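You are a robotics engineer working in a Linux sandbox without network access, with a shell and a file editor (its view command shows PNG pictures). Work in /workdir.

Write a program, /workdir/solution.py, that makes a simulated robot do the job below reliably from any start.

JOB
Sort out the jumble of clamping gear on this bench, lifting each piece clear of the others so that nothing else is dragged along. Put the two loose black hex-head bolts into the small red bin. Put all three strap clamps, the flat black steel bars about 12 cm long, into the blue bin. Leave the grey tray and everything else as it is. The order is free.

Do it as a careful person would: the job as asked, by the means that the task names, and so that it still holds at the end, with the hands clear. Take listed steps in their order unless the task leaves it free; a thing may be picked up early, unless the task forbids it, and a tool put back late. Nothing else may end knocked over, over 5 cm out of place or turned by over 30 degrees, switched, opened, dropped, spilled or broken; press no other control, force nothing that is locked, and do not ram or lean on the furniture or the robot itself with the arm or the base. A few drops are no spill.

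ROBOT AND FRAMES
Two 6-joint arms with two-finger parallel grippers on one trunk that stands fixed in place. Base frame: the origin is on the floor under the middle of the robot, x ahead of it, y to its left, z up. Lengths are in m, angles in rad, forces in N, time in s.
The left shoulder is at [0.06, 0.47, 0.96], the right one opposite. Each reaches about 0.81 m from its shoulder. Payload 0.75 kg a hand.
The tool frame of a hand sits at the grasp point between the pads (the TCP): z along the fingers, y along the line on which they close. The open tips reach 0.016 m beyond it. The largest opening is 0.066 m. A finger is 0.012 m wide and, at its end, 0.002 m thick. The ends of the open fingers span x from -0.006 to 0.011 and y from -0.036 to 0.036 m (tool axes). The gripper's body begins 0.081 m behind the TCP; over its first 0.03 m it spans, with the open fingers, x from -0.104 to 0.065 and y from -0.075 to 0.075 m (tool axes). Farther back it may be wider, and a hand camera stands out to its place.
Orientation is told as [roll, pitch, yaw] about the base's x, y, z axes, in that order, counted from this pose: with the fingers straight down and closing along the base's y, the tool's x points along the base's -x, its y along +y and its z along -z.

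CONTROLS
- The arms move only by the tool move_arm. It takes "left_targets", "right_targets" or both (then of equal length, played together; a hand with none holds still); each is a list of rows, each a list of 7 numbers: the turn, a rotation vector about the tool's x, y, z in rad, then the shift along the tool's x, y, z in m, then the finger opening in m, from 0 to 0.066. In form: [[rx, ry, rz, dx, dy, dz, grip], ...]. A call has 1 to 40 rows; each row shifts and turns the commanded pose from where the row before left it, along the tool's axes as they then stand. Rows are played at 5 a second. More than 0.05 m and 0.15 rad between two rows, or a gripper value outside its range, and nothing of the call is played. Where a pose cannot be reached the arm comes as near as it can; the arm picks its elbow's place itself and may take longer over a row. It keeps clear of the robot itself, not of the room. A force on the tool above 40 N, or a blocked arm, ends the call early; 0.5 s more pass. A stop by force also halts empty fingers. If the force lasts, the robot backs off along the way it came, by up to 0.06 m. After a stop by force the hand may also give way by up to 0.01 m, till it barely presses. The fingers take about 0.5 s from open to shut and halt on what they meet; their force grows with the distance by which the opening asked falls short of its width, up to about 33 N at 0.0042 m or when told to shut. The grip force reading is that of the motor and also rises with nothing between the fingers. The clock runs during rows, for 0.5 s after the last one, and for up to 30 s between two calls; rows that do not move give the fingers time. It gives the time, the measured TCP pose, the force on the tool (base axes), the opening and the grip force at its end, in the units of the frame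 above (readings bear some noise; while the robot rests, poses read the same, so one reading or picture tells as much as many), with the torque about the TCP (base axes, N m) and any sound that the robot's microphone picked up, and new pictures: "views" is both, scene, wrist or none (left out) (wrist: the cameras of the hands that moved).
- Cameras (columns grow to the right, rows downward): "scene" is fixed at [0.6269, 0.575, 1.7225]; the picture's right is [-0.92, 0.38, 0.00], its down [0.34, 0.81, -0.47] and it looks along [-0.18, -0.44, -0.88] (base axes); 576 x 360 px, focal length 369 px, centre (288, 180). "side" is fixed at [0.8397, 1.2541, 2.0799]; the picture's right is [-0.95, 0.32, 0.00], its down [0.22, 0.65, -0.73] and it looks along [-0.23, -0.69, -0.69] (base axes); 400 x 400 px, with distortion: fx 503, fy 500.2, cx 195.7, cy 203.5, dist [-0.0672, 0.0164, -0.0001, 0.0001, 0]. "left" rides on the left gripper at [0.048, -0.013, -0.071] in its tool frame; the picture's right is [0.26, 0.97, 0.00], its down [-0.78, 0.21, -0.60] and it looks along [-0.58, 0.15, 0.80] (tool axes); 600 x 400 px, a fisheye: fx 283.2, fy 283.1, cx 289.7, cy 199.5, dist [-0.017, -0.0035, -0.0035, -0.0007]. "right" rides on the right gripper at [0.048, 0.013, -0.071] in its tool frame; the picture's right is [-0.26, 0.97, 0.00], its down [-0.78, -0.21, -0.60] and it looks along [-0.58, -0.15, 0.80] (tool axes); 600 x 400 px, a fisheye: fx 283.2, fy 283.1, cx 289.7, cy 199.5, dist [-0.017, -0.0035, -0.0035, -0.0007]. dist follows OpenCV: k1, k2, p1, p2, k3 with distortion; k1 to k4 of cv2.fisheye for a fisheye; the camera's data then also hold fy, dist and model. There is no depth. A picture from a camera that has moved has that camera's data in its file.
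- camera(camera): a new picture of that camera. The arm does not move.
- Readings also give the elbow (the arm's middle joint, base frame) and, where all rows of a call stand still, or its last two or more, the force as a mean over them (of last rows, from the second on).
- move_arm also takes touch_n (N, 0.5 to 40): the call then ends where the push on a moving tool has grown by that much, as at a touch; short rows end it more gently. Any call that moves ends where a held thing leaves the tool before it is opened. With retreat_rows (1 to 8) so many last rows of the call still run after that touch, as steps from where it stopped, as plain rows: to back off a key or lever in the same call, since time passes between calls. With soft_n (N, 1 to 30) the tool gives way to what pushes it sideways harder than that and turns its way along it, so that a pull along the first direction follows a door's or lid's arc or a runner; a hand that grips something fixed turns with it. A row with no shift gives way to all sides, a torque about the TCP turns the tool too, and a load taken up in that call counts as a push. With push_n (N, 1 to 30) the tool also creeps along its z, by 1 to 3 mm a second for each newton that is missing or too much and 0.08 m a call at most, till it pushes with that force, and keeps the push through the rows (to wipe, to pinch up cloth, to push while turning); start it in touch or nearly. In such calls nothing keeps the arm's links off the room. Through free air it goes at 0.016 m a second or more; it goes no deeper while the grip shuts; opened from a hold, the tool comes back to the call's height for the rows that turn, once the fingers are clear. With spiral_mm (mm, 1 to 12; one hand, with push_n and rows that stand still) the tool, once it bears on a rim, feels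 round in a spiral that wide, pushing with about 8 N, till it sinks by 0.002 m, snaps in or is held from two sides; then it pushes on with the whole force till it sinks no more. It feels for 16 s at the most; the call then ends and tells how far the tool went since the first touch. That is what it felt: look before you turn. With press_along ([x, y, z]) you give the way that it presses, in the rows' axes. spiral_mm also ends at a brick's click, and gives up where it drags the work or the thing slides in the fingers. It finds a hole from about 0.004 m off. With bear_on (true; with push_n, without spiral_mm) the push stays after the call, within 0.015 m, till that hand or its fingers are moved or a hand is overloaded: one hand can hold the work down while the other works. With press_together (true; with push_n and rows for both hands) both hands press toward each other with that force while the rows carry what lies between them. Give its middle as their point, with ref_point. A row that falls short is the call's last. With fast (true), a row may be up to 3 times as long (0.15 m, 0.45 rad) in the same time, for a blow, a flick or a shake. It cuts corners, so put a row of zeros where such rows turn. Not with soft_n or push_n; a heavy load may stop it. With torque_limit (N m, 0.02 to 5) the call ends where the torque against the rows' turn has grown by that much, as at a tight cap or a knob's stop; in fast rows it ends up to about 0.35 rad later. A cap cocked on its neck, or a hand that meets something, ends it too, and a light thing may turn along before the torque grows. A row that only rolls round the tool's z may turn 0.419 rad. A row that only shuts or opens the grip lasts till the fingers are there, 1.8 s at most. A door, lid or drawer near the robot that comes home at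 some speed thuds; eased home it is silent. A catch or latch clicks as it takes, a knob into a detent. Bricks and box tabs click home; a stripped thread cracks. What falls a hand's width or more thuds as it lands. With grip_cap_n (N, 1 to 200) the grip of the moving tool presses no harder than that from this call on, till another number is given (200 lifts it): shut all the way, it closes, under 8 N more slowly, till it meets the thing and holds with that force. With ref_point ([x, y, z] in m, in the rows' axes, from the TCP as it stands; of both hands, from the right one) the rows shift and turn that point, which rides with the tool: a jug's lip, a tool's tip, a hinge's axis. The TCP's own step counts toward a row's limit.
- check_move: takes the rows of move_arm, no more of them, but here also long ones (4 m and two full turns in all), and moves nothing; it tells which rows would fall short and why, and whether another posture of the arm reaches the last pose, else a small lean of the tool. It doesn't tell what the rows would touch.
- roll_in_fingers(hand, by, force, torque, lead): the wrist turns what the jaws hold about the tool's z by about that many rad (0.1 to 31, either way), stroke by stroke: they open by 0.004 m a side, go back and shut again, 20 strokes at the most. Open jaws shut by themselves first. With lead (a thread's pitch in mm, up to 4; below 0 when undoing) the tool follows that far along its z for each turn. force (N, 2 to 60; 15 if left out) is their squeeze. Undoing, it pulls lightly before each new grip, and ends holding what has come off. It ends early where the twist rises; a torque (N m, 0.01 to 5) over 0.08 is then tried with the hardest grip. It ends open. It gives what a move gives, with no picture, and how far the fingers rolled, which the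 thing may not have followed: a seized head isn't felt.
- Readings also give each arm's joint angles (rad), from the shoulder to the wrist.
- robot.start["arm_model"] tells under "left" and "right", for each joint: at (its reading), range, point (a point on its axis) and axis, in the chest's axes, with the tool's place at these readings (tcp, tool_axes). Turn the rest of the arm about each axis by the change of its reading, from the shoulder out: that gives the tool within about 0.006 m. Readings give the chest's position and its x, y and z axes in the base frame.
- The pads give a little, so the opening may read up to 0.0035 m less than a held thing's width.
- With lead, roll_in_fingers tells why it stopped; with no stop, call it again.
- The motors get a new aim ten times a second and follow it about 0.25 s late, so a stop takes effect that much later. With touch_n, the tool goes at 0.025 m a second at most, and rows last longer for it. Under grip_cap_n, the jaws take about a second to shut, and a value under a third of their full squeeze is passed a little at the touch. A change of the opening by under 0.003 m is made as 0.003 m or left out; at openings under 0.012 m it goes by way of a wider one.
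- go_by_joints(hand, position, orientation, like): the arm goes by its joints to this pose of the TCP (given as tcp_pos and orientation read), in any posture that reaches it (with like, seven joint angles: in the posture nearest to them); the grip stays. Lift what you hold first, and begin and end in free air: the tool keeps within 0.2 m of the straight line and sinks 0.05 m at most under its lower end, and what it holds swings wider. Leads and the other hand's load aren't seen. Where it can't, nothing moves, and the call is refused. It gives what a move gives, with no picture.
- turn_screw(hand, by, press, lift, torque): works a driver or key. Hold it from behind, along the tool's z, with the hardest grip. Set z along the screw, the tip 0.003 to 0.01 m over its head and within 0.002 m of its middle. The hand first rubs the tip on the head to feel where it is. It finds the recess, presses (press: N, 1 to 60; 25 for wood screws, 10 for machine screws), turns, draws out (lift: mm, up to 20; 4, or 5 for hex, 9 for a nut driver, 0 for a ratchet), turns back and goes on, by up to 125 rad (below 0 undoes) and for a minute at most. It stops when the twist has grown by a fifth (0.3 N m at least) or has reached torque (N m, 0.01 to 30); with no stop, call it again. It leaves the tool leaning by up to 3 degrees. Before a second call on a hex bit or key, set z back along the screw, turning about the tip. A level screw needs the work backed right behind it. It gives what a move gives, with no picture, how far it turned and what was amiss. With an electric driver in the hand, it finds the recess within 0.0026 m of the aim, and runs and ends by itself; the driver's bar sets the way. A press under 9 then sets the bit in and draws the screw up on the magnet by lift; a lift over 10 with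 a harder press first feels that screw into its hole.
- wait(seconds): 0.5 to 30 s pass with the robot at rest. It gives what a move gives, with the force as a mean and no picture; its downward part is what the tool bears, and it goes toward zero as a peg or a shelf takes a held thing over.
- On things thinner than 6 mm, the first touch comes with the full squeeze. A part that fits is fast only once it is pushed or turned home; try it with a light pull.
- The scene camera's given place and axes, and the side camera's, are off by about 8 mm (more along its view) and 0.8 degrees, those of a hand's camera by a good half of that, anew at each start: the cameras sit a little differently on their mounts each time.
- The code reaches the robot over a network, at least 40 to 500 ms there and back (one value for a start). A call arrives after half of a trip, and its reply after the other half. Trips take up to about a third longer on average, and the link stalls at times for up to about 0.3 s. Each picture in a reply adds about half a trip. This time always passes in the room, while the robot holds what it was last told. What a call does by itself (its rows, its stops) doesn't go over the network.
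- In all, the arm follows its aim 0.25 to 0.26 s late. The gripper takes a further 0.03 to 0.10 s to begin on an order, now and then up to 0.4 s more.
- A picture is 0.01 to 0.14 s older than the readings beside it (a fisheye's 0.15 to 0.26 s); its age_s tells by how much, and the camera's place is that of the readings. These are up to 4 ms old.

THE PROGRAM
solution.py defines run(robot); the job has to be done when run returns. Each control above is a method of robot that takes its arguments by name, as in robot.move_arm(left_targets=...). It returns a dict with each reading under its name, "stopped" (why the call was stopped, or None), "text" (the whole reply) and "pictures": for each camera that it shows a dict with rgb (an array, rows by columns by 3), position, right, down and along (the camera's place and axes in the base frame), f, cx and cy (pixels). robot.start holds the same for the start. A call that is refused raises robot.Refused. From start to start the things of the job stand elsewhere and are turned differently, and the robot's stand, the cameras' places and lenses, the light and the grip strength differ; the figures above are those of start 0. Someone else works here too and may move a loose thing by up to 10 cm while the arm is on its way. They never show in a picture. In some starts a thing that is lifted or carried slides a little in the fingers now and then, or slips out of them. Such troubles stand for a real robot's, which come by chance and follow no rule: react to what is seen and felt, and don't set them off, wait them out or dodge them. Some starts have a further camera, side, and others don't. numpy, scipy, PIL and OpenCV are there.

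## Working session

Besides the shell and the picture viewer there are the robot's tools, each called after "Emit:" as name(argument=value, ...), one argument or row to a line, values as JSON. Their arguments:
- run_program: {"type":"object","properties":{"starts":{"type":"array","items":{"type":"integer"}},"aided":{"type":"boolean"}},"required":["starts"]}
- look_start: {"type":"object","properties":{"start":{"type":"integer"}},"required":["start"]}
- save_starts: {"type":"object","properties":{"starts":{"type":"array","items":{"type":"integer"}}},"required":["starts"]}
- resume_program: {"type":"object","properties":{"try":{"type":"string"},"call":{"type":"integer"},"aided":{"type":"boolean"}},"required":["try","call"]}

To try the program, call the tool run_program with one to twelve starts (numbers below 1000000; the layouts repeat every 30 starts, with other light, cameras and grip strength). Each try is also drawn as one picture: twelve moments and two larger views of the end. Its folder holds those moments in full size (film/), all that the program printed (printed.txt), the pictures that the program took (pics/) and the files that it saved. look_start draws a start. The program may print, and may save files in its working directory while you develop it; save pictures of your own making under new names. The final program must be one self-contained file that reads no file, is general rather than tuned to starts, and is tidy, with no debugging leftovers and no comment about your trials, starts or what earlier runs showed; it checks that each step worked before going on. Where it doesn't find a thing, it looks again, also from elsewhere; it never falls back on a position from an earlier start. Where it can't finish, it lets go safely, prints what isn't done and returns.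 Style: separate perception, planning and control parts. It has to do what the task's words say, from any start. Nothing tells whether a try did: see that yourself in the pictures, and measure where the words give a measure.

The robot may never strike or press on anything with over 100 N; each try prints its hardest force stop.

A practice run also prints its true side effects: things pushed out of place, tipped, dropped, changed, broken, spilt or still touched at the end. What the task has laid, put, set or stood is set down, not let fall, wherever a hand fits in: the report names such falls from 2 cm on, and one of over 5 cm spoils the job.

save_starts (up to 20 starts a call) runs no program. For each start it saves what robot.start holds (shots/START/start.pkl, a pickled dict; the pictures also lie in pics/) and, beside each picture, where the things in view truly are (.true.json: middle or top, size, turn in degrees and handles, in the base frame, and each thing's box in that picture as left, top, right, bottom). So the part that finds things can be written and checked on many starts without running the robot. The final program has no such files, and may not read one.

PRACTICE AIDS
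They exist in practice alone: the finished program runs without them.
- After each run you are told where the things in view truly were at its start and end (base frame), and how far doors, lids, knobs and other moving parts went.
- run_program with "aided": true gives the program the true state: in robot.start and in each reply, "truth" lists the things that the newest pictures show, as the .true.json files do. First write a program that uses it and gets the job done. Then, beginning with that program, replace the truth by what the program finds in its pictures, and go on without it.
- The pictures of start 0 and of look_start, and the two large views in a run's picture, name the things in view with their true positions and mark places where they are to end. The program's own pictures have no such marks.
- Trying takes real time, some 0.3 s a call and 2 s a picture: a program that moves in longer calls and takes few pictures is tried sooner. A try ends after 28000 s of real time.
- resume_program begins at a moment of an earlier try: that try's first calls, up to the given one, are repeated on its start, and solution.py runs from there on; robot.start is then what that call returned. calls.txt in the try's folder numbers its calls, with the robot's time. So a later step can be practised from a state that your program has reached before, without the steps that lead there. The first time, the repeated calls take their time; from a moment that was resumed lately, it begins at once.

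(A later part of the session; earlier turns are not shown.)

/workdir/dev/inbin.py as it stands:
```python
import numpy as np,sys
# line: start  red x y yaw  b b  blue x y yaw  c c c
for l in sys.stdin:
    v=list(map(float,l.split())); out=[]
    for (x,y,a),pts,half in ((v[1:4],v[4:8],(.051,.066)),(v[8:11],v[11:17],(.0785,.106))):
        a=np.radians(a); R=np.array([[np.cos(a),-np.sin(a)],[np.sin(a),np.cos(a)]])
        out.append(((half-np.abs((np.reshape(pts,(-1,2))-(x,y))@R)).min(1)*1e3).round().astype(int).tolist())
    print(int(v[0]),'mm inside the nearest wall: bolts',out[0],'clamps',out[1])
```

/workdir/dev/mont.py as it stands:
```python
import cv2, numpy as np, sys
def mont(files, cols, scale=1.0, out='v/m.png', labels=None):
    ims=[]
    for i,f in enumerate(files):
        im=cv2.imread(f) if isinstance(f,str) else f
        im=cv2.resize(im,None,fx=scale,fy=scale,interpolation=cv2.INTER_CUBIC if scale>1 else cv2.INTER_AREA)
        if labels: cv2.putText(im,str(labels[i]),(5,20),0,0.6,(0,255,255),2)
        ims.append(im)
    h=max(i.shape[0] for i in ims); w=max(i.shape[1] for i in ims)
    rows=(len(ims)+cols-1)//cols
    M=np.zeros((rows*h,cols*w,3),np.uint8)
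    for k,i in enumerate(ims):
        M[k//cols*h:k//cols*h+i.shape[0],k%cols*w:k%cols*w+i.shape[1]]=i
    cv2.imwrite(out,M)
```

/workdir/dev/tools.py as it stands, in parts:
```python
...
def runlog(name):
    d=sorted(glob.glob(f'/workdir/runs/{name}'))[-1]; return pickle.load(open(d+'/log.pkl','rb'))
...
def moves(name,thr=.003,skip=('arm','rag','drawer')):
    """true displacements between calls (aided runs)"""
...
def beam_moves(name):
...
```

Emit:
run_program(
  starts=[258,256],
  aided=true,
)

```text
start 258: the program ran to its end; ended at 368 s after 151 calls; force stops 3, the hardest at 40 N; side effects: none; picture: runs/055_start258/film.png
truly, at the start (base frame, m): long hex bolt middle [0.475, -0.135, 0.791], turned -120.0 degrees; reject bin middle [0.506, -0.372, 0.806], turned 137.0 degrees; long hex bolt middle [0.538, -0.13, 0.791], turned -70.0 degrees; strap clamp middle [0.524, 0.047, 0.799], turned 180.0 degrees; parts bin middle [0.704, 0.229, 0.812], turned 138.0 degrees; strap clamp middle [0.475, -0.026, 0.799], turned -90.0 degrees; strap clamp middle [0.538, -0.026, 0.799], turned -90.0 degrees; report tray middle [0.505, -0.06, 0.793], turned -90.0 degrees; first bench front tapping arm lower bar middle [0.393, -0.05, 1.335], turned to -0.0 degrees (shut 9.0, open -56.0); empty tap holder middle [0.09, 0.099, 1.273], turned -180.0 degrees; first bench front tapping arm gas spring rod middle [0.554, -0.066, 1.283], turned to -0.0 degrees (shut -80.0, open 80.0); first bench front tapping arm elbow middle [0.609, -0.155, 1.24], turned to -0.0 degrees (shut -64.0, open 236.0); empty tap holder middle [0.495, 0.34, 0.813], turned 180.0 degrees; first bench front tapping arm chuck middle [0.09, 0.099, 1.31], turned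 to -0.0 degrees (shut 0.0, open 360.0); first bench front tapping arm gas spring middle [0.463, -0.021, 1.385], slid to -0.0 (shut -0.12, open 0.12); first bench front tapping arm upper bar middle [0.397, -0.051, 1.431], turned to -0.0 degrees (shut -61.0, open 14.0)
truly, at the end (base frame, m): long hex bolt middle [0.492, -0.385, 0.792], turned -44.0 degrees; reject bin middle [0.506, -0.372, 0.806], turned 138.0 degrees; long hex bolt middle [0.52, -0.357, 0.792], turned -61.0 degrees; strap clamp middle [0.722, 0.242, 0.799], turned 139.0 degrees; parts bin middle [0.704, 0.229, 0.812], turned 138.0 degrees; strap clamp middle [0.699, 0.207, 0.799], turned -39.0 degrees; strap clamp middle [0.671, 0.176, 0.799], turned -51.0 degrees; empty tap holder middle [0.495, 0.34, 0.813], turned 180.0 degrees; setting block middle [0.725, -0.39, 0.802], turned -132.0 degrees; shop rag middle [0.717, -0.259, 0.789], its own corners [[0.756, -0.19, 0.787], [0.67, -0.242, 0.777], [0.745, -0.33, 0.777], [0.661, -0.247, 0.777]], 40% lying open; first bench rear tapping arm housing middle [0.72, -0.62, 1.095], turned to 0.0 degrees (shut -110.0, open 110.0); first bench right drawer middle [0.55, -0.266, 0.602], slid to 0.0 (shut 0.0, open 0.38); report tray middle [0.505, -0.06, 0.793], turned -90.0 degrees; first bench front tapping arm elbow middle [0.609, -0.155, 1.24], turned to -0.0 degrees (shut -64.0, open 236.0); first bench left drawer middle [0.55, 0.166, 0.602], slid to 0.0 (shut 0.0, open 0.38); adjustable wrench middle [0.837, -0.227, 0.784], turned -140.0 degrees
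truly, parts that move: first bench front tapping arm lower bar turns from 9 (shut) to -56 (open) degrees: -0 at the start, -0 to -0 on the way, -0 at the end; first bench front tapping arm gas spring rod turns from -80 (shut) to 80 (open) degrees: -0 at the start, -0 to -0 on the way, -0 at the end; first bench front tapping arm elbow turns from -64 (shut) to 236 (open) degrees: -0 at the start, -0 to -0 on the way, -0 at the end; first bench front tapping arm chuck turns from 0 (shut) to 360 (open) degrees: -0 at the start, -0 to -0 on the way, -0 at the end; first bench front tapping arm gas spring slides from -120 (shut) to 120 (open) mm: -0 at the start, -0 to -0 on the way, -0 at the end; first bench front tapping arm upper bar turns from -61 (shut) to 14 (open) degrees: -0 at the start, -0 to -0 on the way, -0 at the end; first bench rear tapping arm housing turns from -110 (shut) to 110 (open) degrees: 0 at the start, 0 to 0 on the way, 0 at the end; first bench right drawer slides from 0 (shut) to 380 (open) mm: 0 at the start, 0 to 0 on the way, 0 at the end

start 256: the program ran to its end; ended at 404 s after 141 calls; force stops 0; side effects: none; picture: runs/055_start256/film.png
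truly, at the start (base frame, m): long hex bolt middle [0.425, -0.085, 0.791], turned -120.0 degrees; reject bin middle [0.428, -0.376, 0.806], turned 116.0 degrees; long hex bolt middle [0.488, -0.08, 0.791], turned -70.0 degrees; strap clamp middle [0.474, 0.097, 0.799], turned 180.0 degrees; parts bin middle [0.648, 0.325, 0.812], turned 80.0 degrees; strap clamp middle [0.425, 0.024, 0.799], turned -90.0 degrees; strap clamp middle [0.488, 0.024, 0.799], turned -90.0 degrees; report tray middle [0.455, -0.01, 0.793], turned -90.0 degrees; first bench front tapping arm elbow middle [0.559, -0.105, 1.24], turned to -0.0 degrees (shut -64.0, open 236.0); first bench front tapping arm gas spring rod middle [0.504, -0.016, 1.283], turned to -0.0 degrees (shut -80.0, open 80.0); first bench front tapping arm lower bar middle [0.343, 0.0, 1.335], turned to -0.0 degrees (shut 9.0, open -56.0); empty tap holder middle [0.445, 0.39, 0.813], turned 180.0 degrees; first bench front tapping arm housing middle [0.707, 0.145, 1.095], turned to 0.0 degrees (shut -110.0, open 110.0); first bench front tapping arm gas spring middle [0.413, 0.029, 1.385], slid to -0.0 (shut -0.12, open 0.12); empty tap holder middle [0.04, 0.149, 1.273], turned -180.0 degrees; first bench front tapping arm upper bar middle [0.347, -0.001, 1.431], turned to -0.0 degrees (shut -61.0, open 14.0)
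truly, at the end (base frame, m): long hex bolt middle [0.452, -0.361, 0.792], turned -64.0 degrees; reject bin middle [0.429, -0.376, 0.806], turned 117.0 degrees; long hex bolt middle [0.409, -0.385, 0.792], turned -70.0 degrees; strap clamp middle [0.677, 0.317, 0.799], turned 90.0 degrees; parts bin middle [0.648, 0.325, 0.812], turned 80.0 degrees; strap clamp middle [0.595, 0.332, 0.799], turned -80.0 degrees; strap clamp middle [0.632, 0.327, 0.799], turned -82.0 degrees; empty tap holder middle [0.445, 0.39, 0.813], turned 180.0 degrees; setting block middle [0.675, -0.34, 0.802], turned -132.0 degrees; first bench rear tapping arm housing middle [0.67, -0.57, 1.095], turned to 0.0 degrees (shut -110.0, open 110.0); shop rag middle [0.667, -0.209, 0.789], its own corners [[0.706, -0.14, 0.787], [0.62, -0.192, 0.777], [0.695, -0.28, 0.777], [0.611, -0.197, 0.777]], 40% lying open; first bench front tapping arm housing middle [0.707, 0.145, 1.095], turned to 0.0 degrees (shut -110.0, open 110.0); first bench rear tapping arm power switch middle [0.768, -0.449, 1.19], turned to 0.0 degrees (shut 0.0, open 90.0); adjustable wrench middle [0.787, -0.177, 0.784], turned -140.0 degrees; first bench front tapping arm power switch middle [0.783, 0.28, 1.19], turned to 0.0 degrees (shut 0.0, open 90.0); report tray middle [0.454, -0.01, 0.793], turned -90.0 degrees
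truly, parts that move: first bench front tapping arm elbow turns from -64 (shut) to 236 (open) degrees: -0 at the start, -0 to -0 on the way, -0 at the end; first bench front tapping arm gas spring rod turns from -80 (shut) to 80 (open) degrees: -0 at the start, -0 to -0 on the way, -0 at the end; first bench front tapping arm lower bar turns from 9 (shut) to -56 (open) degrees: -0 at the start, -0 to -0 on the way, -0 at the end; first bench front tapping arm housing turns from -110 (shut) to 110 (open) degrees: 0 at the start, 0 to 0 on the way, 0 at the end; first bench front tapping arm gas spring slides from -120 (shut) to 120 (open) mm: -0 at the start, -0 to -0 on the way, -0 at the end; first bench front tapping arm upper bar turns from -61 (shut) to 14 (open) degrees: -0 at the start, -0 to -0 on the way, -0 at the end; first bench rear tapping arm housing turns from -110 (shut) to 110 (open) degrees: 0 at the start, 0 to 0 on the way, 0 at the end; first bench right drawer slides from 0 (shut) to 380 (open) mm: 0 at the start, 0 to 0 on the way, 0 at the end
```

```bash
cd /workdir && cp dev/safe_053.py solution.py && md5sum solution.py; export OMP_NUM_THREADS=1; PYTHONPATH=dev:$PYTHONPATH python3 - <<'E'
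from tools import *
L,C=runlog('055_start258')
for i,(k,a,r) in enumerate(C):
    if k=='move' and r['stopped']:
        s='left' if 'left_targets' in a else 'right'
        print(i,r['stopped'][:80],len(a[s+'_targets']),np.round(r[s+'_joint angles'],2),r[s+'_tcp_pos'],r[s+'_contact_force'],r[s+'_gripper_width'])
        print('    ',[l for l in r['text'].split('\n') if 'leant' in l or 'touch' in l][:3])
moves('055_start258'); beam_moves('055_start258')
E
grep -n -E "DELIVER|STOP|SETBACK|TAKE|carry" runs/055_start258/out.txt | cut -c1-140 | head -50
```

```text
adf6174de389988a3a9eaa586a7bc153  solution.py
46 stopped in row 3 (left hand): the force on the tool passed its limit at 40 N (th 3 [0.33 1.1  0.   0.64 0.25 0.93 2.62] [0.6927, 0.2145, 0.8183] [-11.5, 3.1, -1.8] 0.0198
     []
51 stopped in row 3 (left hand): the force on the tool passed its limit at 40 N (th 3 [0.32 1.12 0.   0.63 0.25 0.9  2.61] [0.6972, 0.2151, 0.8089] [8.3, -3.6, 0.6] 0.0198
     []
55 stopped in row 12 (left hand): the force on the tool passed its limit at 40 N (t 17 [0.26 1.02 0.   0.63 0.58 1.04 2.4 ] [0.6879, 0.2066, 0.8915] [5.6, -1.3, 0.3] 0.0308
     []
21:TAKE s1 [537 -22 796] 89 cost 3.3 [44 21  0] lean [ 0.51 -0.24]
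30:DELIVER blue bin
32:      carry 5.9 to [691 217 799] 138
36:      carry 5.7 to [663 186 798] 129
39:      carry 3.1 to [664 186 799] 129
53:TAKE s2 [474 -22 796] 88 cost 0.6 [44 21  0] lean [ 0.42 -0.12]
62:DELIVER blue bin
64:      carry 5.6 to [694 216 805] 137
67:      carry 6.4 to [694 216 805] 137
70:      carry 4.6 to [694 216 805] 137
73:      carry 3.5 to [694 217 805] 137
90:TAKE s0 [528  55 796] 0 cost 5.0 [32  7 17] lean [0.52 0.12]
109:TAKE s0 [528  27 796] 0 cost 1.3 [44 21  0] lean [-0.61  0.  ]
117:DELIVER blue bin
119:      carry 5.5 to [718 251 806] -41 z[0.14 0.05 0.99]
122:      carry 4.4 to [718 251 804] -41
125:      carry 3.2 to [745 282 804] -42
128:      carry 4.5 to [718 251 805] -41
131:      carry 3.6 to [718 251 805] -41
154:TAKE b3 [ 479 -119  790] -122 cost 1.8 [27 14  0] lean [ 0.29 -0.2 ]
162:DELIVER red bin
164:      carry 4.0 to [ 517 -343  791] -42
167:      carry 2.0 to [ 487 -375  791] -42
170:      carry 0.7 to [ 487 -376  791] -42
180:TAKE b4 [ 537 -116  790] -70 cost 2.4 [27 14  0] lean [0.18 0.39]
188:DELIVER red bin
190:      carry 2.7 to [ 519 -342  791] -61
193:      carry 2.5 to [ 519 -342  791] -61
196:      carry 0.6 to [ 519 -342  791] -61
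```

```bash
cd /workdir && sed -n 28,90p runs/055_start258/out.txt | cut -c1-150; awk '{printf "%s:%s:%s ", $1,$2,substr($4,1,1)}' runs/054_start258/calls.txt | fold -w 200; ls runs/054_start258/pics | head -50
```

```text
LOSE s1
    l c12 t84 q [-700 1228  455] e [  1   7 -13   6   5  -2] mm [2 0 0] F 29 w 0.0198
DELIVER blue bin
  look 4 c13 [536  -5 857] [ -2   3  -3  12 -11  12] tray:0.84 s2:0.89 b3:0.89 1.7s
      carry 5.9 to [691 217 799] 138
    l c14 t88 q [-508 1231  475] e [ -1   3 -11  20  -6 -18] mm [2 0 1] F 10 w 0.0198
PUSHED tray [1 0] 0.70 -> 0.77
  look 5 c15 [648  29 926] [-3  2 -3 17  3  9] tray:0.77 2.0s
      carry 5.7 to [663 186 798] 129
    l c16 t92 q [-155 1239  552] e [ 1  8  2 -3  4 -3] mm [-1  0 -5] F 9 w 0.0198
  look 6 c17 [651 203 908] [-5  3 -3 29 10  9] tray:0.59 blue:0.84 2.2s
      carry 3.1 to [664 186 799] 129
    l c18 t96 q [-240 1237  538] e [  5  -2 -12  -4   4  -1] mm [3 2 6] F 17 w 0.0198
    l c19 t98 q [-331 1236  562] e [  2  -1   4 -11  -5   4] mm [ 0 -1  0] F 14 w 0.0198
    l c20 t99 q [-334 1246  567] e [-1  6  1 -8 -3  7] mm [-1 -2 -4] F 14 w 0.0198
    l c21 t100 q [-334 1251  565] e [-1  5 -3 -6  3  2] mm [-1 -2 -2] F 16 w 0.0198
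    l c22 t101 q [-333 1251  570] e [ -1  -1   0 -10  -1   5] mm [ 0 -2  1] F 14 w 0.0198
    l c23 t102 q [-333 1253  568] e [  0  -5  -3 -10  -3   5] mm [ 2 -2  5] F 7 w 0.0198
    l c24 t103 q [-332 1254  568] e [ 1  1  0 -4 -4  2] mm [1 0 0] F 6 w 0.0198
PLACE s1 [665 183 796] 129
    l c26 t108 q [-158 1247  537] e [ -2   8 -13  -6   2  -4] mm [ 1 -2  1] F 7 w 0.0308
      cand 1 0.63 [672 181 797] 128; 0.60 [669 184 797] -54; 0.55 [672 182 789] 127 z[-0.  1.  0.]; 0.53 [669 186 788] -50 z[ 0. -1.  0.]
LOSE s1
PLACE s1 [672 181 797] 128
  look 7 c28 [656 198 916] [-5  3 -3 29 11  8] tray:0.66 blue:0.73 s1:0.74 3.4s
TAKE s2 [474 -22 796] 88 cost 0.6 [44 21  0] lean [ 0.42 -0.12]
    l c29 t125 q [-784 1054  710] e [  2  -2  21   0 -14  10] mm [ 0  3 -6] F 17 w 0.0658
PUSHED tray [-2  1] 0.73 -> 0.84
  look 8 c30 [476 -12 875] [-2  3 -1 13 -4 -3] tray:0.84 s0:0.66 s2:0.64 b3:0.81 b4:0.83 2.0s
    l c31 t127 q [-791 1085  734] e [ 1 -5 13 -7 -7  2] mm [-1  1 -1] F 9 w 0.0437
  look 9 c32 [471 -14 849] [-2  4 -2 12 -8 -4] tray:0.85 s2:0.62 1.2s
    l c33 t130 q [-792 1149  736] e [-1  0 -7 -1  8  7] mm [ 0 -1  2] F 9 w 0.0437
LOSE s2
    l c35 t134 q [-802 1158  535] e [ -4   6 -17   8   9  -2] mm [ 0 -2  1] F 27 w 0.0198
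DELIVER blue bin
  look 10 c36 [472 -22 862] [-2  4 -2 11 -8 -3] tray:0.86 1.6s
      carry 5.6 to [694 216 805] 137
    l c37 t138 q [-479 1195  545] e [ 5 25  3  4 11  2] mm [ -1   3 -21] F 30 w 0.0198
  look 11 c38 [639  49 914] [-4  3 -3 20  2  9] tray:0.77 1.8s
      carry 6.4 to [694 216 805] 137
    l c39 t143 q [-208 1210  428] e [  3  16  -3 -10  -7   6] mm [ 2  1 -8] F 28 w 0.0198
  look 12 c40 [694 219 909] [-3  2 -3 17 -2 11] tray:0.63 blue:0.87 2.2s
      carry 4.6 to [694 216 805] 137
    l c41 t147 q [-229 1212  428] e [ -1   2  -8   4   9 -11] mm [-1 -1  1] F 14 w 0.0198
  look 13 c42 [663 188 918] [-4  3 -4 21 -1 12] tray:0.63 blue:0.80 2.0s
      carry 3.5 to [694 217 805] 137
    l c43 t151 q [-204 1255  437] e [-1  4  1 -7 -6  5] mm [ 0 -2 -2] F 5 w 0.0198
    l c44 t153 q [-324 1291  436] e [  0   2   3 -14  -7   8] mm [ 0 -2 -1] F 2 w 0.0198
    l c45 t154 q [-325 1291  456] e [ -1  -4  18  -8 -20   0] mm [ 0 -1 -3] F 11 w 0.0198
    l c47 t156 q [-322 1299  441] e [  2   0   0  -1 -13   6] mm [3 1 1] F 24 w 0.0198
    l c48 t157 q [-322 1297  455] e [  2  -8  11  -1 -14   3] mm [2 1 2] F 2 w 0.0198
    l c49 t158 q [-324 1307  443] e [  0  -3  -3   2 -11   1] mm [3 0 4] F 1 w 0.0198
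    l c50 t160 q [-325 1312  448] e [-1 -4 -1  2 -7 -1] mm [ 2 -1  4] F 33 w 0.0198
    l c52 t162 q [-323 1317  446] e [ 1 -5 -5 -7 -8  0] mm [ 3 -1  6] F 7 w 0.0198
    l c53 t163 q [-323 1315  452] e [  0  -2   6  -1 -10  -1] mm [1 0 0] F 2 w 0.0198
PLACE s2 [700 214 796] 138
    l c56 t170 q [-221 1214  409] e [  4   2 -27   0  12  -7] mm [2 1 8] F 18 w 0.0308
PUSHED tray [9 0] 0.59 -> 0.66
  look 14 c58 [666 189 928] [-4  3 -4 22 -2 18] tray:0.66 blue:0.82 s1:0.56 1.9s
FACE [699 216 801]
    l c59 t178 q [-575  897  841] e [-4 -2  5 -5  5  0] mm [-3 -1 -1] F 22 w 0.0658
  look 15 c60 [602 187 926] [  0   2   1   9 -26   7] blue:0.85 s1:0.60 s2:0.75 1.7s
TAKE s0 [528  55 796] 0 cost 5.0 [32  7 17] lean [0.52 0.12]
1:23.8:m 2:26.4:m 3:26.4:c 4:31.3:m 5:31.3:c 6:69.9:m 7:70.7:m 8:70.8:c 9:75.2:m 10:75.2:c 11:77.9:m 12:79.2:m 13:82.0:m 14:82.1:c 15:85.8:m 16:85.8:c 17:89.6:m 18:89.7:c 19:93.9:m 20:95.7:m 21:96.9:m
 22:98.1:m 23:99.0:m 24:100.2:m 25:101.2:m 26:102.2:m 27:104.2:m 28:107.0:m 29:108.3:m 30:108.4:c 31:119.9:m 32:120.0:c 33:123.5:m 34:123.6:c 35:126.1:m 36:127.4:m 37:130.2:m 38:130.3:c 39:134.2:m 40:
134.3:c 41:138.1:m 42:138.2:c 43:141.9:m 44:142.9:m 45:143.0:c 46:147.1:m 47:148.8:m 48:150.6:m 49:151.6:m 50:152.8:m 51:153.9:m 52:154.9:m 53:156.9:m 54:159.7:m 55:161.1:m 56:161.2:c 57:166.9:m 58:16
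7.0:c 59:181.9:m 60:182.0:c 61:184.7:m 62:184.8:c 63:186.7:m 64:188.1:m 65:189.2:m 66:190.6:m 67:191.6:m 68:192.6:m 69:193.6:m 70:194.5:m 71:196.7:m 72:198.1:m 73:225.1:m 74:225.2:c 75:227.8:m 76:227.
9:c 77:230.8:m 78:232.1:m 79:234.5:m 80:234.6:c 81:240.3:m 82:240.4:c 83:244.4:m 84:244.5:c 85:248.9:m 86:248.9:c 87:250.9:m 88:252.7:m 89:252.7:c 90:256.5:m 91:258.3:m 92:259.3:m 93:260.9:m 94:261.8:
m 95:263.3:m 96:263.4:c 97:270.8:m 98:270.9:c 99:275.1:m 100:275.2:c 101:278.4:m 102:281.0:m 103:284.5:m 104:285.4:m 105:286.8:m 106:288.0:m 107:289.2:m 108:290.1:m 109:291.7:m 110:293.4:m 111:294.4:m
 112:295.3:m 113:296.5:m 114:297.6:m 115:299.0:m 116:303.1:m 117:304.5:m 118:304.6:c 119:308.1:m 120:312.2:m 121:312.3:c 122:317.2:m 123:317.3:c 124:322.1:m 125:322.2:c 126:330.6:m 127:335.9:m 128:335
.9:c 129:338.4:m 130:338.5:c 131:340.8:m 132:342.2:m 133:344.6:m 134:344.7:c 135:348.2:m 136:348.2:c 137:351.4:m 138:351.4:c 139:354.5:m 140:356.1:m 141:357.0:m 142:358.0:m 143:359.2:m 144:360.2:m 145
:361.5:m 146:363.7:m 147:365.1:m 148:365.2:c 149:371.6:m 150:371.7:c 151:373.9:m 152:374.0:c 153:376.5:m 154:377.9:m 155:380.2:m 156:380.3:c 157:383.4:m 158:383.4:c 159:387.1:m 160:387.1:c 161:390.3:m
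 162:391.6:m 163:392.6:m 164:393.6:m 165:394.6:m 166:395.5:m 167:396.5:m 168:397.9:m 169:400.1:m 170:401.4:m 171:401.5:c 172:404.4:m 000_left.json
000_left.png
000_right.json
000_right.png
000_scene.json
000_scene.png
000_side.json
000_side.png
004_left.json
004_left.png
007_left.json
007_left.png
011_left.json
011_left.png
014_left.json
014_left.png
019_left.json
019_left.png
021_left.json
021_left.png
024_left.json
024_left.png
039_left.json
039_left.png
042_left.json
042_left.png
044_left.json
044_left.png
049_left.json
049_left.png
052_left.json
052_left.png
054_left.json
054_left.png
058_left.json
058_left.png
071_left.json
071_left.png
073_left.json
073_left.png
076_left.json
076_left.png
078_left.json
078_left.png
092_left.json
092_left.png
094_left.json
094_left.png
098_left.json
098_left.png
```

Emit:
run_program(
  starts=[263,264,265,266,267,268],
)

```text
start 263: the program ran to its end; ended at 386 s after 137 calls; force stops 0; side effects: none; picture: runs/056_start263/film.png
truly, at the start (base frame, m): long hex bolt middle [0.425, -0.135, 0.791], turned -120.0 degrees; reject bin middle [0.418, -0.419, 0.806], turned 126.0 degrees; long hex bolt middle [0.488, -0.13, 0.791], turned -70.0 degrees; strap clamp middle [0.474, 0.047, 0.799], turned 180.0 degrees; parts bin middle [0.655, 0.259, 0.812], turned 2.0 degrees; strap clamp middle [0.425, -0.026, 0.799], turned -90.0 degrees; strap clamp middle [0.488, -0.026, 0.799], turned -90.0 degrees; first bench front tapping arm lower bar middle [0.343, -0.05, 1.335], turned to -0.0 degrees (shut 9.0, open -56.0); first bench front tapping arm gas spring rod middle [0.504, -0.066, 1.283], turned to -0.0 degrees (shut -80.0, open 80.0); report tray middle [0.455, -0.06, 0.793], turned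 -90.0 degrees; empty tap holder middle [0.445, 0.34, 0.813], turned 180.0 degrees; first bench front tapping arm elbow middle [0.559, -0.155, 1.24], turned to -0.0 degrees (shut -64.0, open 236.0); empty tap holder middle [0.04, 0.098, 1.273], turned 180.0 degrees; first bench front tapping arm gas spring middle [0.413, -0.021, 1.385], slid to -0.0 (shut -0.12, open 0.12); first bench front tapping arm upper bar middle [0.346, -0.051, 1.431], turned to -0.0 degrees (shut -61.0, open 14.0); first bench front tapping arm housing middle [0.707, 0.095, 1.095], turned to 0.0 degrees (shut -110.0, open 110.0)
truly, at the end (base frame, m): long hex bolt middle [0.439, -0.405, 0.792], turned -55.0 degrees; reject bin middle [0.418, -0.419, 0.806], turned 126.0 degrees; long hex bolt middle [0.406, -0.43, 0.79], turned -61.0 degrees; strap clamp middle [0.623, 0.251, 0.799], turned -63.0 degrees; parts bin middle [0.652, 0.258, 0.812], turned 2.0 degrees; strap clamp middle [0.681, 0.285, 0.799], turned -66.0 degrees; strap clamp middle [0.651, 0.253, 0.799], turned -63.0 degrees; empty tap holder middle [0.445, 0.34, 0.813], turned 180.0 degrees; setting block middle [0.675, -0.39, 0.802], turned -132.0 degrees; shop rag middle [0.667, -0.259, 0.789], its own corners [[0.706, -0.19, 0.787], [0.62, -0.243, 0.777], [0.695, -0.331, 0.777], [0.611, -0.248, 0.777]], 40% lying open; first bench rear tapping arm housing middle [0.67, -0.62, 1.095], turned to 0.0 degrees (shut -110.0, open 110.0); first bench right drawer middle [0.5, -0.266, 0.602], slid to 0.0 (shut 0.0, open 0.38); report tray middle [0.455, -0.06, 0.793], turned -90.0 degrees; adjustable wrench middle [0.787, -0.227, 0.784], turned -140.0 degrees; first bench front tapping arm elbow middle [0.56, -0.155, 1.24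], turned to -0.0 degrees (shut -64.0, open 236.0); first bench rear tapping arm power switch middle [0.767, -0.5, 1.19], turned to 0.0 degrees (shut 0.0, open 90.0)
truly, parts that move: first bench front tapping arm lower bar turns from 9 (shut) to -56 (open) degrees: -0 at the start, -0 to -0 on the way, -0 at the end; first bench front tapping arm gas spring rod turns from -80 (shut) to 80 (open) degrees: -0 at the start, -0 to -0 on the way, -0 at the end; first bench front tapping arm elbow turns from -64 (shut) to 236 (open) degrees: -0 at the start, -0 to -0 on the way, -0 at the end; first bench front tapping arm gas spring slides from -120 (shut) to 120 (open) mm: -0 at the start, -0 to -0 on the way, -0 at the end; first bench front tapping arm upper bar turns from -61 (shut) to 14 (open) degrees: -0 at the start, -0 to -0 on the way, -0 at the end; first bench front tapping arm housing turns from -110 (shut) to 110 (open) degrees: 0 at the start, 0 to 0.1 on the way, 0.1 at the end; first bench rear tapping arm housing turns from -110 (shut) to 110 (open) degrees: 0 at the start, 0 to 0 on the way, 0 at the end; first bench right drawer slides from 0 (shut) to 380 (open) mm: 0 at the start, 0 to 0 on the way, 0 at the end

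start 264: the program ran to its end; ended at 343 s after 132 calls; force stops 0; side effects: none; picture: runs/056_start264/film.png
truly, at the start (base frame, m): long hex bolt middle [0.375, -0.085, 0.791], turned -120.0 degrees; reject bin middle [0.417, -0.23, 0.806], turned 176.0 degrees; long hex bolt middle [0.438, -0.08, 0.791], turned -70.0 degrees; strap clamp middle [0.424, 0.097, 0.799], turned 180.0 degrees; parts bin middle [0.6, 0.316, 0.812], turned 44.0 degrees; strap clamp middle [0.375, 0.024, 0.799], turned -90.0 degrees; strap clamp middle [0.438, 0.024, 0.799], turned -90.0 degrees; first bench front tapping arm elbow middle [0.509, -0.105, 1.24], turned to -0.0 degrees (shut -64.0, open 236.0); report tray middle [0.405, -0.01, 0.793], turned -90.0 degrees; first bench front tapping arm gas spring rod middle [0.454, -0.016, 1.283], turned to -0.0 degrees (shut -80.0, open 80.0); first bench front tapping arm lower bar middle [0.293, 0.0, 1.335], turned to -0.0 degrees (shut 9.0, open -56.0); empty tap holder middle [0.395, 0.39, 0.813], turned 180.0 degrees; first bench front tapping arm housing middle [0.657, 0.145, 1.095], turned to 0.0 degrees (shut -110.0, open 110.0); first bench front tapping arm gas spring middle [0.363, 0.029, 1.385], slid to -0.0 (shut -0.12, open 0.12); shop rag middle [0.617, -0.001, 0.787], its own corners [[0.665, 0.032, 0.777], [0.585, -0.011, 0.777], [0.52, -0.04, 0.777], [0.692, -0.05, 0.777]], 49% lying open; shop rag middle [0.617, -0.209, 0.789], its own corners [[0.656, -0.14, 0.787], [0.57, -0.193, 0.777], [0.645, -0.281, 0.777], [0.561, -0.198, 0.777]], 40% lying open
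truly, at the end (base frame, m): long hex bolt middle [0.418, -0.201, 0.792], turned 178.0 degrees; reject bin middle [0.417, -0.23, 0.806], turned 176.0 degrees; long hex bolt middle [0.415, -0.254, 0.792], turned -3.0 degrees; strap clamp middle [0.649, 0.274, 0.799], turned -155.0 degrees; parts bin middle [0.6, 0.316, 0.812], turned 44.0 degrees; strap clamp middle [0.554, 0.36, 0.799], turned -116.0 degrees; strap clamp middle [0.593, 0.333, 0.799], turned -116.0 degrees; empty tap holder middle [0.395, 0.39, 0.813], turned 180.0 degrees; setting block middle [0.625, -0.34, 0.802], turned -132.0 degrees; shop rag middle [0.617, -0.209, 0.789], its own corners [[0.656, -0.14, 0.787], [0.57, -0.193, 0.777], [0.645, -0.281, 0.777], [0.561, -0.198, 0.777]], 40% lying open; first bench rear tapping arm housing middle [0.62, -0.57, 1.095], turned to 0.0 degrees (shut -110.0, open 110.0); adjustable wrench middle [0.737, -0.177, 0.784], turned -140.0 degrees; first bench front tapping arm housing middle [0.657, 0.145, 1.095], turned to 0.0 degrees (shut -110.0, open 110.0); report tray middle [0.407, -0.011, 0.793], turned -89.0 degrees; first bench rear tapping arm power switch middle [0.717, -0.45, 1.19], turned to 0.0 degrees (shut 0.0, open 90.0); first bench front tapping arm power switch middle [0.733, 0.28, 1.19], turned to 0.0 degrees (shut 0.0, open 90.0)
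truly, parts that move: first bench front tapping arm elbow turns from -64 (shut) to 236 (open) degrees: -0 at the start, -0 to -0 on the way, -0 at the end; first bench front tapping arm gas spring rod turns from -80 (shut) to 80 (open) degrees: -0 at the start, -0 to -0 on the way, -0 at the end; first bench front tapping arm lower bar turns from 9 (shut) to -56 (open) degrees: -0 at the start, -0 to -0 on the way, -0 at the end; first bench front tapping arm housing turns from -110 (shut) to 110 (open) degrees: 0 at the start, 0 to 0 on the way, 0 at the end; first bench front tapping arm gas spring slides from -120 (shut) to 120 (open) mm: -0 at the start, -0 to -0 on the way, -0 at the end; first bench rear tapping arm housing turns from -110 (shut) to 110 (open) degrees: 0 at the start, 0 to 0 on the way, 0 at the end; first bench rear tapping arm power switch turns from 0 (shut) to 90 (open) degrees: 0 at the start, 0 to 0 on the way, 0 at the end; first bench left drawer slides from 0 (shut) to 380 (open) mm: 0 at the start, 0 to 0 on the way, 0 at the end

start 265: the program ran to its end; ended at 350 s after 136 calls; force stops 2, the hardest at 40 N; side effects: none; picture: runs/056_start265/film.png
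truly, at the start (base frame, m): long hex bolt middle [0.425, -0.135, 0.791], turned -120.0 degrees; reject bin middle [0.426, -0.398, 0.806], turned 101.0 degrees; long hex bolt middle [0.488, -0.13, 0.791], turned -70.0 degrees; strap clamp middle [0.474, 0.047, 0.799], turned 180.0 degrees; parts bin middle [0.622, 0.265, 0.812], turned 6.0 degrees; strap clamp middle [0.425, -0.026, 0.799], turned -90.0 degrees; strap clamp middle [0.488, -0.026, 0.799], turned -90.0 degrees; report tray middle [0.455, -0.06, 0.793], turned -90.0 degrees; empty tap holder middle [0.04, 0.099, 1.273], turned -180.0 degrees; first bench front tapping arm elbow middle [0.559, -0.155, 1.24], turned to -0.0 degrees (shut -64.0, open 236.0); first bench front tapping arm lower bar middle [0.343, -0.05, 1.335], turned to -0.0 degrees (shut 9.0, open -56.0); first bench front tapping arm gas spring rod middle [0.504, -0.066, 1.283], turned to -0.0 degrees (shut -80.0, open 80.0); first bench front tapping arm chuck middle [0.04, 0.099, 1.31], turned to -0.0 degrees (shut 0.0, open 360.0); first bench front tapping arm gas spring middle [0.413, -0.021, 1.385], slid to -0.0 (shut -0.12, open 0.12); empty tap holder middle [0.445, 0.34, 0.813], turned 180.0 degrees; first bench front tapping arm upper bar middle [0.347, -0.051, 1.431], turned to -0.0 degrees (shut -61.0, open 14.0)
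truly, at the end (base frame, m): long hex bolt middle [0.447, -0.393, 0.792], turned -77.0 degrees; reject bin middle [0.426, -0.398, 0.806], turned 101.0 degrees; long hex bolt middle [0.4, -0.396, 0.792], turned -75.0 degrees; strap clamp middle [0.583, 0.29, 0.799], turned -74.0 degrees; parts bin middle [0.621, 0.266, 0.812], turned 6.0 degrees; strap clamp middle [0.66, 0.298, 0.799], turned -63.0 degrees; strap clamp middle [0.623, 0.232, 0.799], turned -73.0 degrees; empty tap holder middle [0.445, 0.34, 0.813], turned 180.0 degrees; setting block middle [0.675, -0.39, 0.802], turned -132.0 degrees; shop rag middle [0.667, -0.259, 0.789], its own corners [[0.706, -0.19, 0.787], [0.62, -0.242, 0.777], [0.695, -0.33, 0.777], [0.611, -0.247, 0.777]], 40% lying open; first bench rear tapping arm housing middle [0.67, -0.62, 1.095], turned to 0.0 degrees (shut -110.0, open 110.0); first bench right drawer middle [0.5, -0.266, 0.602], slid to 0.0 (shut 0.0, open 0.38); report tray middle [0.455, -0.06, 0.793], turned -90.0 degrees; adjustable wrench middle [0.787, -0.227, 0.784], turned -140.0 degrees; first bench rear tapping arm power switch middle [0.768, -0.499, 1.19], turned to 0.0 degrees (shut 0.0, open 90.0); first bench front tapping arm elbow middle [0.559, -0.155, 1.24], turned to -0.0 degrees (shut -64.0, open 236.0)
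truly, parts that move: first bench front tapping arm elbow turns from -64 (shut) to 236 (open) degrees: -0 at the start, -0 to -0 on the way, -0 at the end; first bench front tapping arm lower bar turns from 9 (shut) to -56 (open) degrees: -0 at the start, -0 to -0 on the way, -0 at the end; first bench front tapping arm gas spring rod turns from -80 (shut) to 80 (open) degrees: -0 at the start, -0 to -0 on the way, -0 at the end; first bench front tapping arm chuck turns from 0 (shut) to 360 (open) degrees: -0 at the start, -0 to -0 on the way, -0 at the end; first bench front tapping arm gas spring slides from -120 (shut) to 120 (open) mm: -0 at the start, -0 to -0 on the way, -0 at the end; first bench front tapping arm upper bar turns from -61 (shut) to 14 (open) degrees: -0 at the start, -0 to -0 on the way, -0 at the end; first bench rear tapping arm housing turns from -110 (shut) to 110 (open) degrees: 0 at the start, 0 to 0 on the way, 0 at the end; first bench right drawer slides from 0 (shut) to 380 (open) mm: 0 at the start, 0 to 0 on the way, 0 at the end

start 266: the program ran to its end; ended at 367 s after 132 calls; force stops 0; side effects: none; picture: runs/056_start266/film.png
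truly, at the start (base frame, m): long hex bolt middle [0.375, -0.085, 0.791], turned -120.0 degrees; reject bin middle [0.45, -0.287, 0.806], turned -156.0 degrees; long hex bolt middle [0.438, -0.08, 0.791], turned -70.0 degrees; strap clamp middle [0.424, 0.097, 0.799], turned 180.0 degrees; parts bin middle [0.57, 0.326, 0.812], turned 147.0 degrees; strap clamp middle [0.375, 0.024, 0.799], turned -90.0 degrees; strap clamp middle [0.438, 0.024, 0.799], turned -90.0 degrees; report tray middle [0.405, -0.01, 0.793], turned -90.0 degrees; first bench front tapping arm elbow middle [0.509, -0.105, 1.24], turned to -0.0 degrees (shut -64.0, open 236.0); first bench front tapping arm gas spring rod middle [0.454, -0.016, 1.283], turned to -0.0 degrees (shut -80.0, open 80.0); first bench front tapping arm lower bar middle [0.293, 0.0, 1.335], turned to -0.0 degrees (shut 9.0, open -56.0); empty tap holder middle [0.395, 0.39, 0.813], turned 180.0 degrees; first bench front tapping arm housing middle [0.657, 0.145, 1.095], turned to 0.0 degrees (shut -110.0, open 110.0); first bench front tapping arm gas spring middle [0.363, 0.029, 1.385], slid to -0.0 (shut -0.12, open 0.12); shop rag middle [0.617, -0.001, 0.787], its own corners [[0.665, 0.032, 0.777], [0.585, -0.011, 0.777], [0.52, -0.04, 0.777], [0.692, -0.05, 0.777]], 49% lying open; shop rag middle [0.617, -0.209, 0.789], its own corners [[0.656, -0.14, 0.787], [0.57, -0.192, 0.777], [0.645, -0.28, 0.777], [0.561, -0.197, 0.777]], 40% lying open
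truly, at the end (base frame, m): long hex bolt middle [0.441, -0.263, 0.792], turned -155.0 degrees; reject bin middle [0.45, -0.287, 0.806], turned -156.0 degrees; long hex bolt middle [0.46, -0.303, 0.792], turned -145.0 degrees; strap clamp middle [0.59, 0.286, 0.799], turned -133.0 degrees; parts bin middle [0.571, 0.325, 0.812], turned 147.0 degrees; strap clamp middle [0.558, 0.371, 0.799], turned -132.0 degrees; strap clamp middle [0.587, 0.351, 0.799], turned -123.0 degrees; empty tap holder middle [0.395, 0.39, 0.813], turned 180.0 degrees; setting block middle [0.625, -0.34, 0.802], turned -132.0 degrees; shop rag middle [0.617, -0.209, 0.789], its own corners [[0.656, -0.14, 0.787], [0.57, -0.192, 0.777], [0.645, -0.28, 0.777], [0.561, -0.197, 0.777]], 40% lying open; first bench rear tapping arm housing middle [0.62, -0.57, 1.095], turned to 0.0 degrees (shut -110.0, open 110.0); adjustable wrench middle [0.737, -0.177, 0.784], turned -140.0 degrees; first bench front tapping arm housing middle [0.657, 0.145, 1.095], turned to 0.0 degrees (shut -110.0, open 110.0); report tray middle [0.407, -0.011, 0.793], turned -90.0 degrees; first bench rear tapping arm power switch middle [0.718, -0.449, 1.19], turned to 0.0 degrees (shut 0.0, open 90.0); first bench front tapping arm power switch middle [0.733, 0.28, 1.19], turned to 0.0 degrees (shut 0.0, open 90.0)
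truly, parts that move: first bench front tapping arm elbow turns from -64 (shut) to 236 (open) degrees: -0 at the start, -0 to -0 on the way, -0 at the end; first bench front tapping arm gas spring rod turns from -80 (shut) to 80 (open) degrees: -0 at the start, -0 to -0 on the way, -0 at the end; first bench front tapping arm lower bar turns from 9 (shut) to -56 (open) degrees: -0 at the start, -0 to -0 on the way, -0 at the end; first bench front tapping arm housing turns from -110 (shut) to 110 (open) degrees: 0 at the start, 0 to 0 on the way, 0 at the end; first bench front tapping arm gas spring slides from -120 (shut) to 120 (open) mm: -0 at the start, -0 to -0 on the way, -0 at the end; first bench rear tapping arm housing turns from -110 (shut) to 110 (open) degrees: 0 at the start, 0 to 0 on the way, 0 at the end; first bench rear tapping arm power switch turns from 0 (shut) to 90 (open) degrees: 0 at the start, 0 to 0 on the way, 0 at the end; first bench left drawer slides from 0 (shut) to 380 (open) mm: 0 at the start, 0 to 0 on the way, 0 at the end

start 267: the program ran to its end; ended at 328 s after 139 calls; force stops 0; side effects: none; picture: runs/056_start267/film.png
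truly, at the start (base frame, m): long hex bolt middle [0.375, -0.085, 0.791], turned -120.0 degrees; reject bin middle [0.439, -0.386, 0.806], turned 93.0 degrees; long hex bolt middle [0.438, -0.08, 0.791], turned -70.0 degrees; strap clamp middle [0.424, 0.097, 0.799], turned 180.0 degrees; parts bin middle [0.451, 0.233, 0.812], turned 81.0 degrees; strap clamp middle [0.375, 0.024, 0.799], turned -90.0 degrees; strap clamp middle [0.438, 0.024, 0.799], turned -90.0 degrees; first bench front tapping arm elbow middle [0.509, -0.105, 1.24], turned to -0.0 degrees (shut -64.0, open 236.0); report tray middle [0.405, -0.01, 0.793], turned -90.0 degrees; first bench front tapping arm gas spring rod middle [0.454, -0.016, 1.283], turned to -0.0 degrees (shut -80.0, open 80.0); first bench front tapping arm lower bar middle [0.293, 0.0, 1.335], turned to -0.0 degrees (shut 9.0, open -56.0); first bench front tapping arm housing middle [0.657, 0.145, 1.095], turned to 0.0 degrees (shut -110.0, open 110.0); empty tap holder middle [0.395, 0.39, 0.813], turned 180.0 degrees; first bench front tapping arm gas spring middle [0.363, 0.029, 1.385], slid to -0.0 (shut -0.12, open 0.12); shop rag middle [0.617, -0.209, 0.789], its own corners [[0.656, -0.14, 0.787], [0.57, -0.193, 0.777], [0.645, -0.281, 0.777], [0.561, -0.198, 0.777]], 40% lying open; shop rag middle [0.617, -0.001, 0.787], its own corners [[0.665, 0.032, 0.777], [0.585, -0.011, 0.777], [0.52, -0.04, 0.777], [0.692, -0.05, 0.777]], 49% lying open
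truly, at the end (base frame, m): long hex bolt middle [0.462, -0.385, 0.792], turned -88.0 degrees; reject bin middle [0.439, -0.386, 0.806], turned 93.0 degrees; long hex bolt middle [0.418, -0.39, 0.79], turned -106.0 degrees; strap clamp middle [0.441, 0.195, 0.799], turned -9.0 degrees; parts bin middle [0.451, 0.233, 0.812], turned 81.0 degrees; strap clamp middle [0.482, 0.266, 0.799], turned 161.0 degrees; strap clamp middle [0.481, 0.228, 0.799], turned 160.0 degrees; empty tap holder middle [0.395, 0.39, 0.813], turned 180.0 degrees; setting block middle [0.625, -0.34, 0.802], turned -132.0 degrees; shop rag middle [0.617, -0.209, 0.789], its own corners [[0.656, -0.14, 0.787], [0.57, -0.193, 0.777], [0.645, -0.281, 0.777], [0.561, -0.198, 0.777]], 40% lying open; first bench rear tapping arm housing middle [0.62, -0.57, 1.095], turned to 0.0 degrees (shut -110.0, open 110.0); adjustable wrench middle [0.737, -0.177, 0.784], turned -140.0 degrees; first bench front tapping arm housing middle [0.657, 0.145, 1.095], turned to 0.0 degrees (shut -110.0, open 110.0); report tray middle [0.405, -0.01, 0.793], turned -90.0 degrees; first bench front tapping arm power switch middle [0.733, 0.28, 1.19], turned to 0.0 degrees (shut 0.0, open 90.0); first bench front tapping arm elbow middle [0.509, -0.105, 1.24], turned to -0.0 degrees (shut -64.0, open 236.0)
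truly, parts that move: first bench front tapping arm elbow turns from -64 (shut) to 236 (open) degrees: -0 at the start, -0 to -0 on the way, -0 at the end; first bench front tapping arm gas spring rod turns from -80 (shut) to 80 (open) degrees: -0 at the start, -0 to -0 on the way, -0 at the end; first bench front tapping arm lower bar turns from 9 (shut) to -56 (open) degrees: -0 at the start, -0 to -0 on the way, -0 at the end; first bench front tapping arm housing turns from -110 (shut) to 110 (open) degrees: 0 at the start, 0 to 0 on the way, 0 at the end; first bench front tapping arm gas spring slides from -120 (shut) to 120 (open) mm: -0 at the start, -0 to -0 on the way, -0 at the end; first bench rear tapping arm housing turns from -110 (shut) to 110 (open) degrees: 0 at the start, 0 to 0 on the way, 0 at the end; first bench right drawer slides from 0 (shut) to 380 (open) mm: 0 at the start, 0 to 0 on the way, 0 at the end; first bench left drawer slides from 0 (shut) to 380 (open) mm: 0 at the start, 0 to 0 on the way, 0 at the end

start 268: the program ran to its end; ended at 371 s after 131 calls; force stops 0; side effects: none; picture: runs/056_start268/film.png
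truly, at the start (base frame, m): long hex bolt middle [0.375, -0.085, 0.791], turned -120.0 degrees; reject bin middle [0.388, -0.269, 0.806], turned 25.0 degrees; long hex bolt middle [0.438, -0.08, 0.791], turned -70.0 degrees; strap clamp middle [0.424, 0.097, 0.799], turned 180.0 degrees; parts bin middle [0.633, 0.182, 0.812], turned 123.0 degrees; strap clamp middle [0.375, 0.024, 0.799], turned -90.0 degrees; strap clamp middle [0.438, 0.024, 0.799], turned -90.0 degrees; first bench front tapping arm elbow middle [0.509, -0.105, 1.24], turned to -0.0 degrees (shut -64.0, open 236.0); first bench front tapping arm lower bar middle [0.293, 0.0, 1.335], turned to -0.0 degrees (shut 9.0, open -56.0); report tray middle [0.405, -0.01, 0.793], turned -90.0 degrees; first bench front tapping arm gas spring rod middle [0.454, -0.016, 1.283], turned to -0.0 degrees (shut -80.0, open 80.0); first bench front tapping arm gas spring middle [0.363, 0.029, 1.385], slid to -0.0 (shut -0.12, open 0.12); empty tap holder middle [-0.01, 0.149, 1.273], turned 180.0 degrees; first bench front tapping arm chuck middle [-0.01, 0.149, 1.31], turned to -0.0 degrees (shut 0.0, open 360.0); first bench front tapping arm upper bar middle [0.297, -0.001, 1.431], turned to -0.0 degrees (shut -61.0, open 14.0); first bench front tapping arm housing middle [0.657, 0.145, 1.095], turned to 0.0 degrees (shut -110.0, open 110.0)
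truly, at the end (base frame, m): long hex bolt middle [0.378, -0.244, 0.792], turned -156.0 degrees; reject bin middle [0.388, -0.269, 0.806], turned 25.0 degrees; long hex bolt middle [0.397, -0.284, 0.792], turned -135.0 degrees; strap clamp middle [0.657, 0.19, 0.799], turned 133.0 degrees; parts bin middle [0.633, 0.182, 0.812], turned 123.0 degrees; strap clamp middle [0.617, 0.169, 0.799], turned -48.0 degrees; strap clamp middle [0.588, 0.139, 0.799], turned -57.0 degrees; empty tap holder middle [0.395, 0.39, 0.813], turned 180.0 degrees; setting block middle [0.625, -0.34, 0.802], turned -132.0 degrees; shop rag middle [0.617, -0.209, 0.789], its own corners [[0.656, -0.14, 0.787], [0.57, -0.193, 0.777], [0.645, -0.281, 0.777], [0.561, -0.198, 0.777]], 40% lying open; first bench rear tapping arm housing middle [0.62, -0.57, 1.095], turned to 0.0 degrees (shut -110.0, open 110.0); adjustable wrench middle [0.737, -0.177, 0.784], turned -140.0 degrees; first bench front tapping arm housing middle [0.657, 0.145, 1.095], turned to 0.0 degrees (shut -110.0, open 110.0); report tray middle [0.406, -0.011, 0.793], turned -90.0 degrees; first bench rear tapping arm power switch middle [0.717, -0.45, 1.19], turned to 0.0 degrees (shut 0.0, open 90.0); first bench front tapping arm power switch middle [0.733, 0.28, 1.19], turned to 0.0 degrees (shut 0.0, open 90.0)
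truly, parts that move: first bench front tapping arm elbow turns from -64 (shut) to 236 (open) degrees: -0 at the start, -0 to -0 on the way, -0 at the end; first bench front tapping arm lower bar turns from 9 (shut) to -56 (open) degrees: -0 at the start, -0 to -0 on the way, -0 at the end; first bench front tapping arm gas spring rod turns from -80 (shut) to 80 (open) degrees: -0 at the start, -0 to -0 on the way, -0 at the end; first bench front tapping arm gas spring slides from -120 (shut) to 120 (open) mm: -0 at the start, -0 to -0 on the way, -0 at the end; first bench front tapping arm chuck turns from 0 (shut) to 360 (open) degrees: -0 at the start, -0 to -0 on the way, -0 at the end; first bench front tapping arm upper bar turns from -61 (shut) to 14 (open) degrees: -0 at the start, -0 to -0 on the way, -0 at the end; first bench front tapping arm housing turns from -110 (shut) to 110 (open) degrees: 0 at the start, 0 to 0 on the way, 0 at the end; first bench rear tapping arm housing turns from -110 (shut) to 110 (open) degrees: 0 at the start, 0 to 0 on the way, 0 at the end
```

```bash
cd /workdir && md5sum solution.py dev/safe_053.py && python3 dev/inbin.py <<'E'
263 0.418 -0.419 126 0.439 -0.405 0.406 -0.43 0.652 0.258 2 0.623 0.251 0.681 0.285 0.651 0.253
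264 0.417 -0.23 176 0.418 -0.201 0.415 -0.254 0.6 0.316 44 0.649 0.274 0.554 0.36 0.593 0.333
265 0.426 -0.398 101 0.447 -0.393 0.4 -0.396 0.621 0.266 6 0.583 0.29 0.66 0.298 0.623 0.232
266 0.45 -0.287 -156 0.441 -0.263 0.46 -0.303 0.571 0.325 147 0.59 0.286 0.558 0.371 0.587 0.351
267 0.439 -0.386 93 0.462 -0.385 0.418 -0.39 0.451 0.233 81 0.441 0.195 0.482 0.266 0.481 0.228
268 0.388 -0.269 25 0.378 -0.244 0.397 -0.284 0.633 0.182 123 0.657 0.19 0.617 0.169 0.588 0.139
E
```

```text
adf6174de389988a3a9eaa586a7bc153  solution.py
adf6174de389988a3a9eaa586a7bc153  dev/safe_053.py
263 mm inside the nearest wall: bolts [41, 49] clamps [49, 49, 77]
264 mm inside the nearest wall: bolts [37, 42] clamps [42, 42, 72]
265 mm inside the nearest wall: bolts [44, 41] clamps [43, 36, 72]
266 mm inside the nearest wall: bolts [40, 47] clamps [41, 43, 75]
267 mm inside the nearest wall: bolts [43, 45] clamps [39, 41, 76]
268 mm inside the nearest wall: bolts [39, 49] clamps [72, 76, 45]
```

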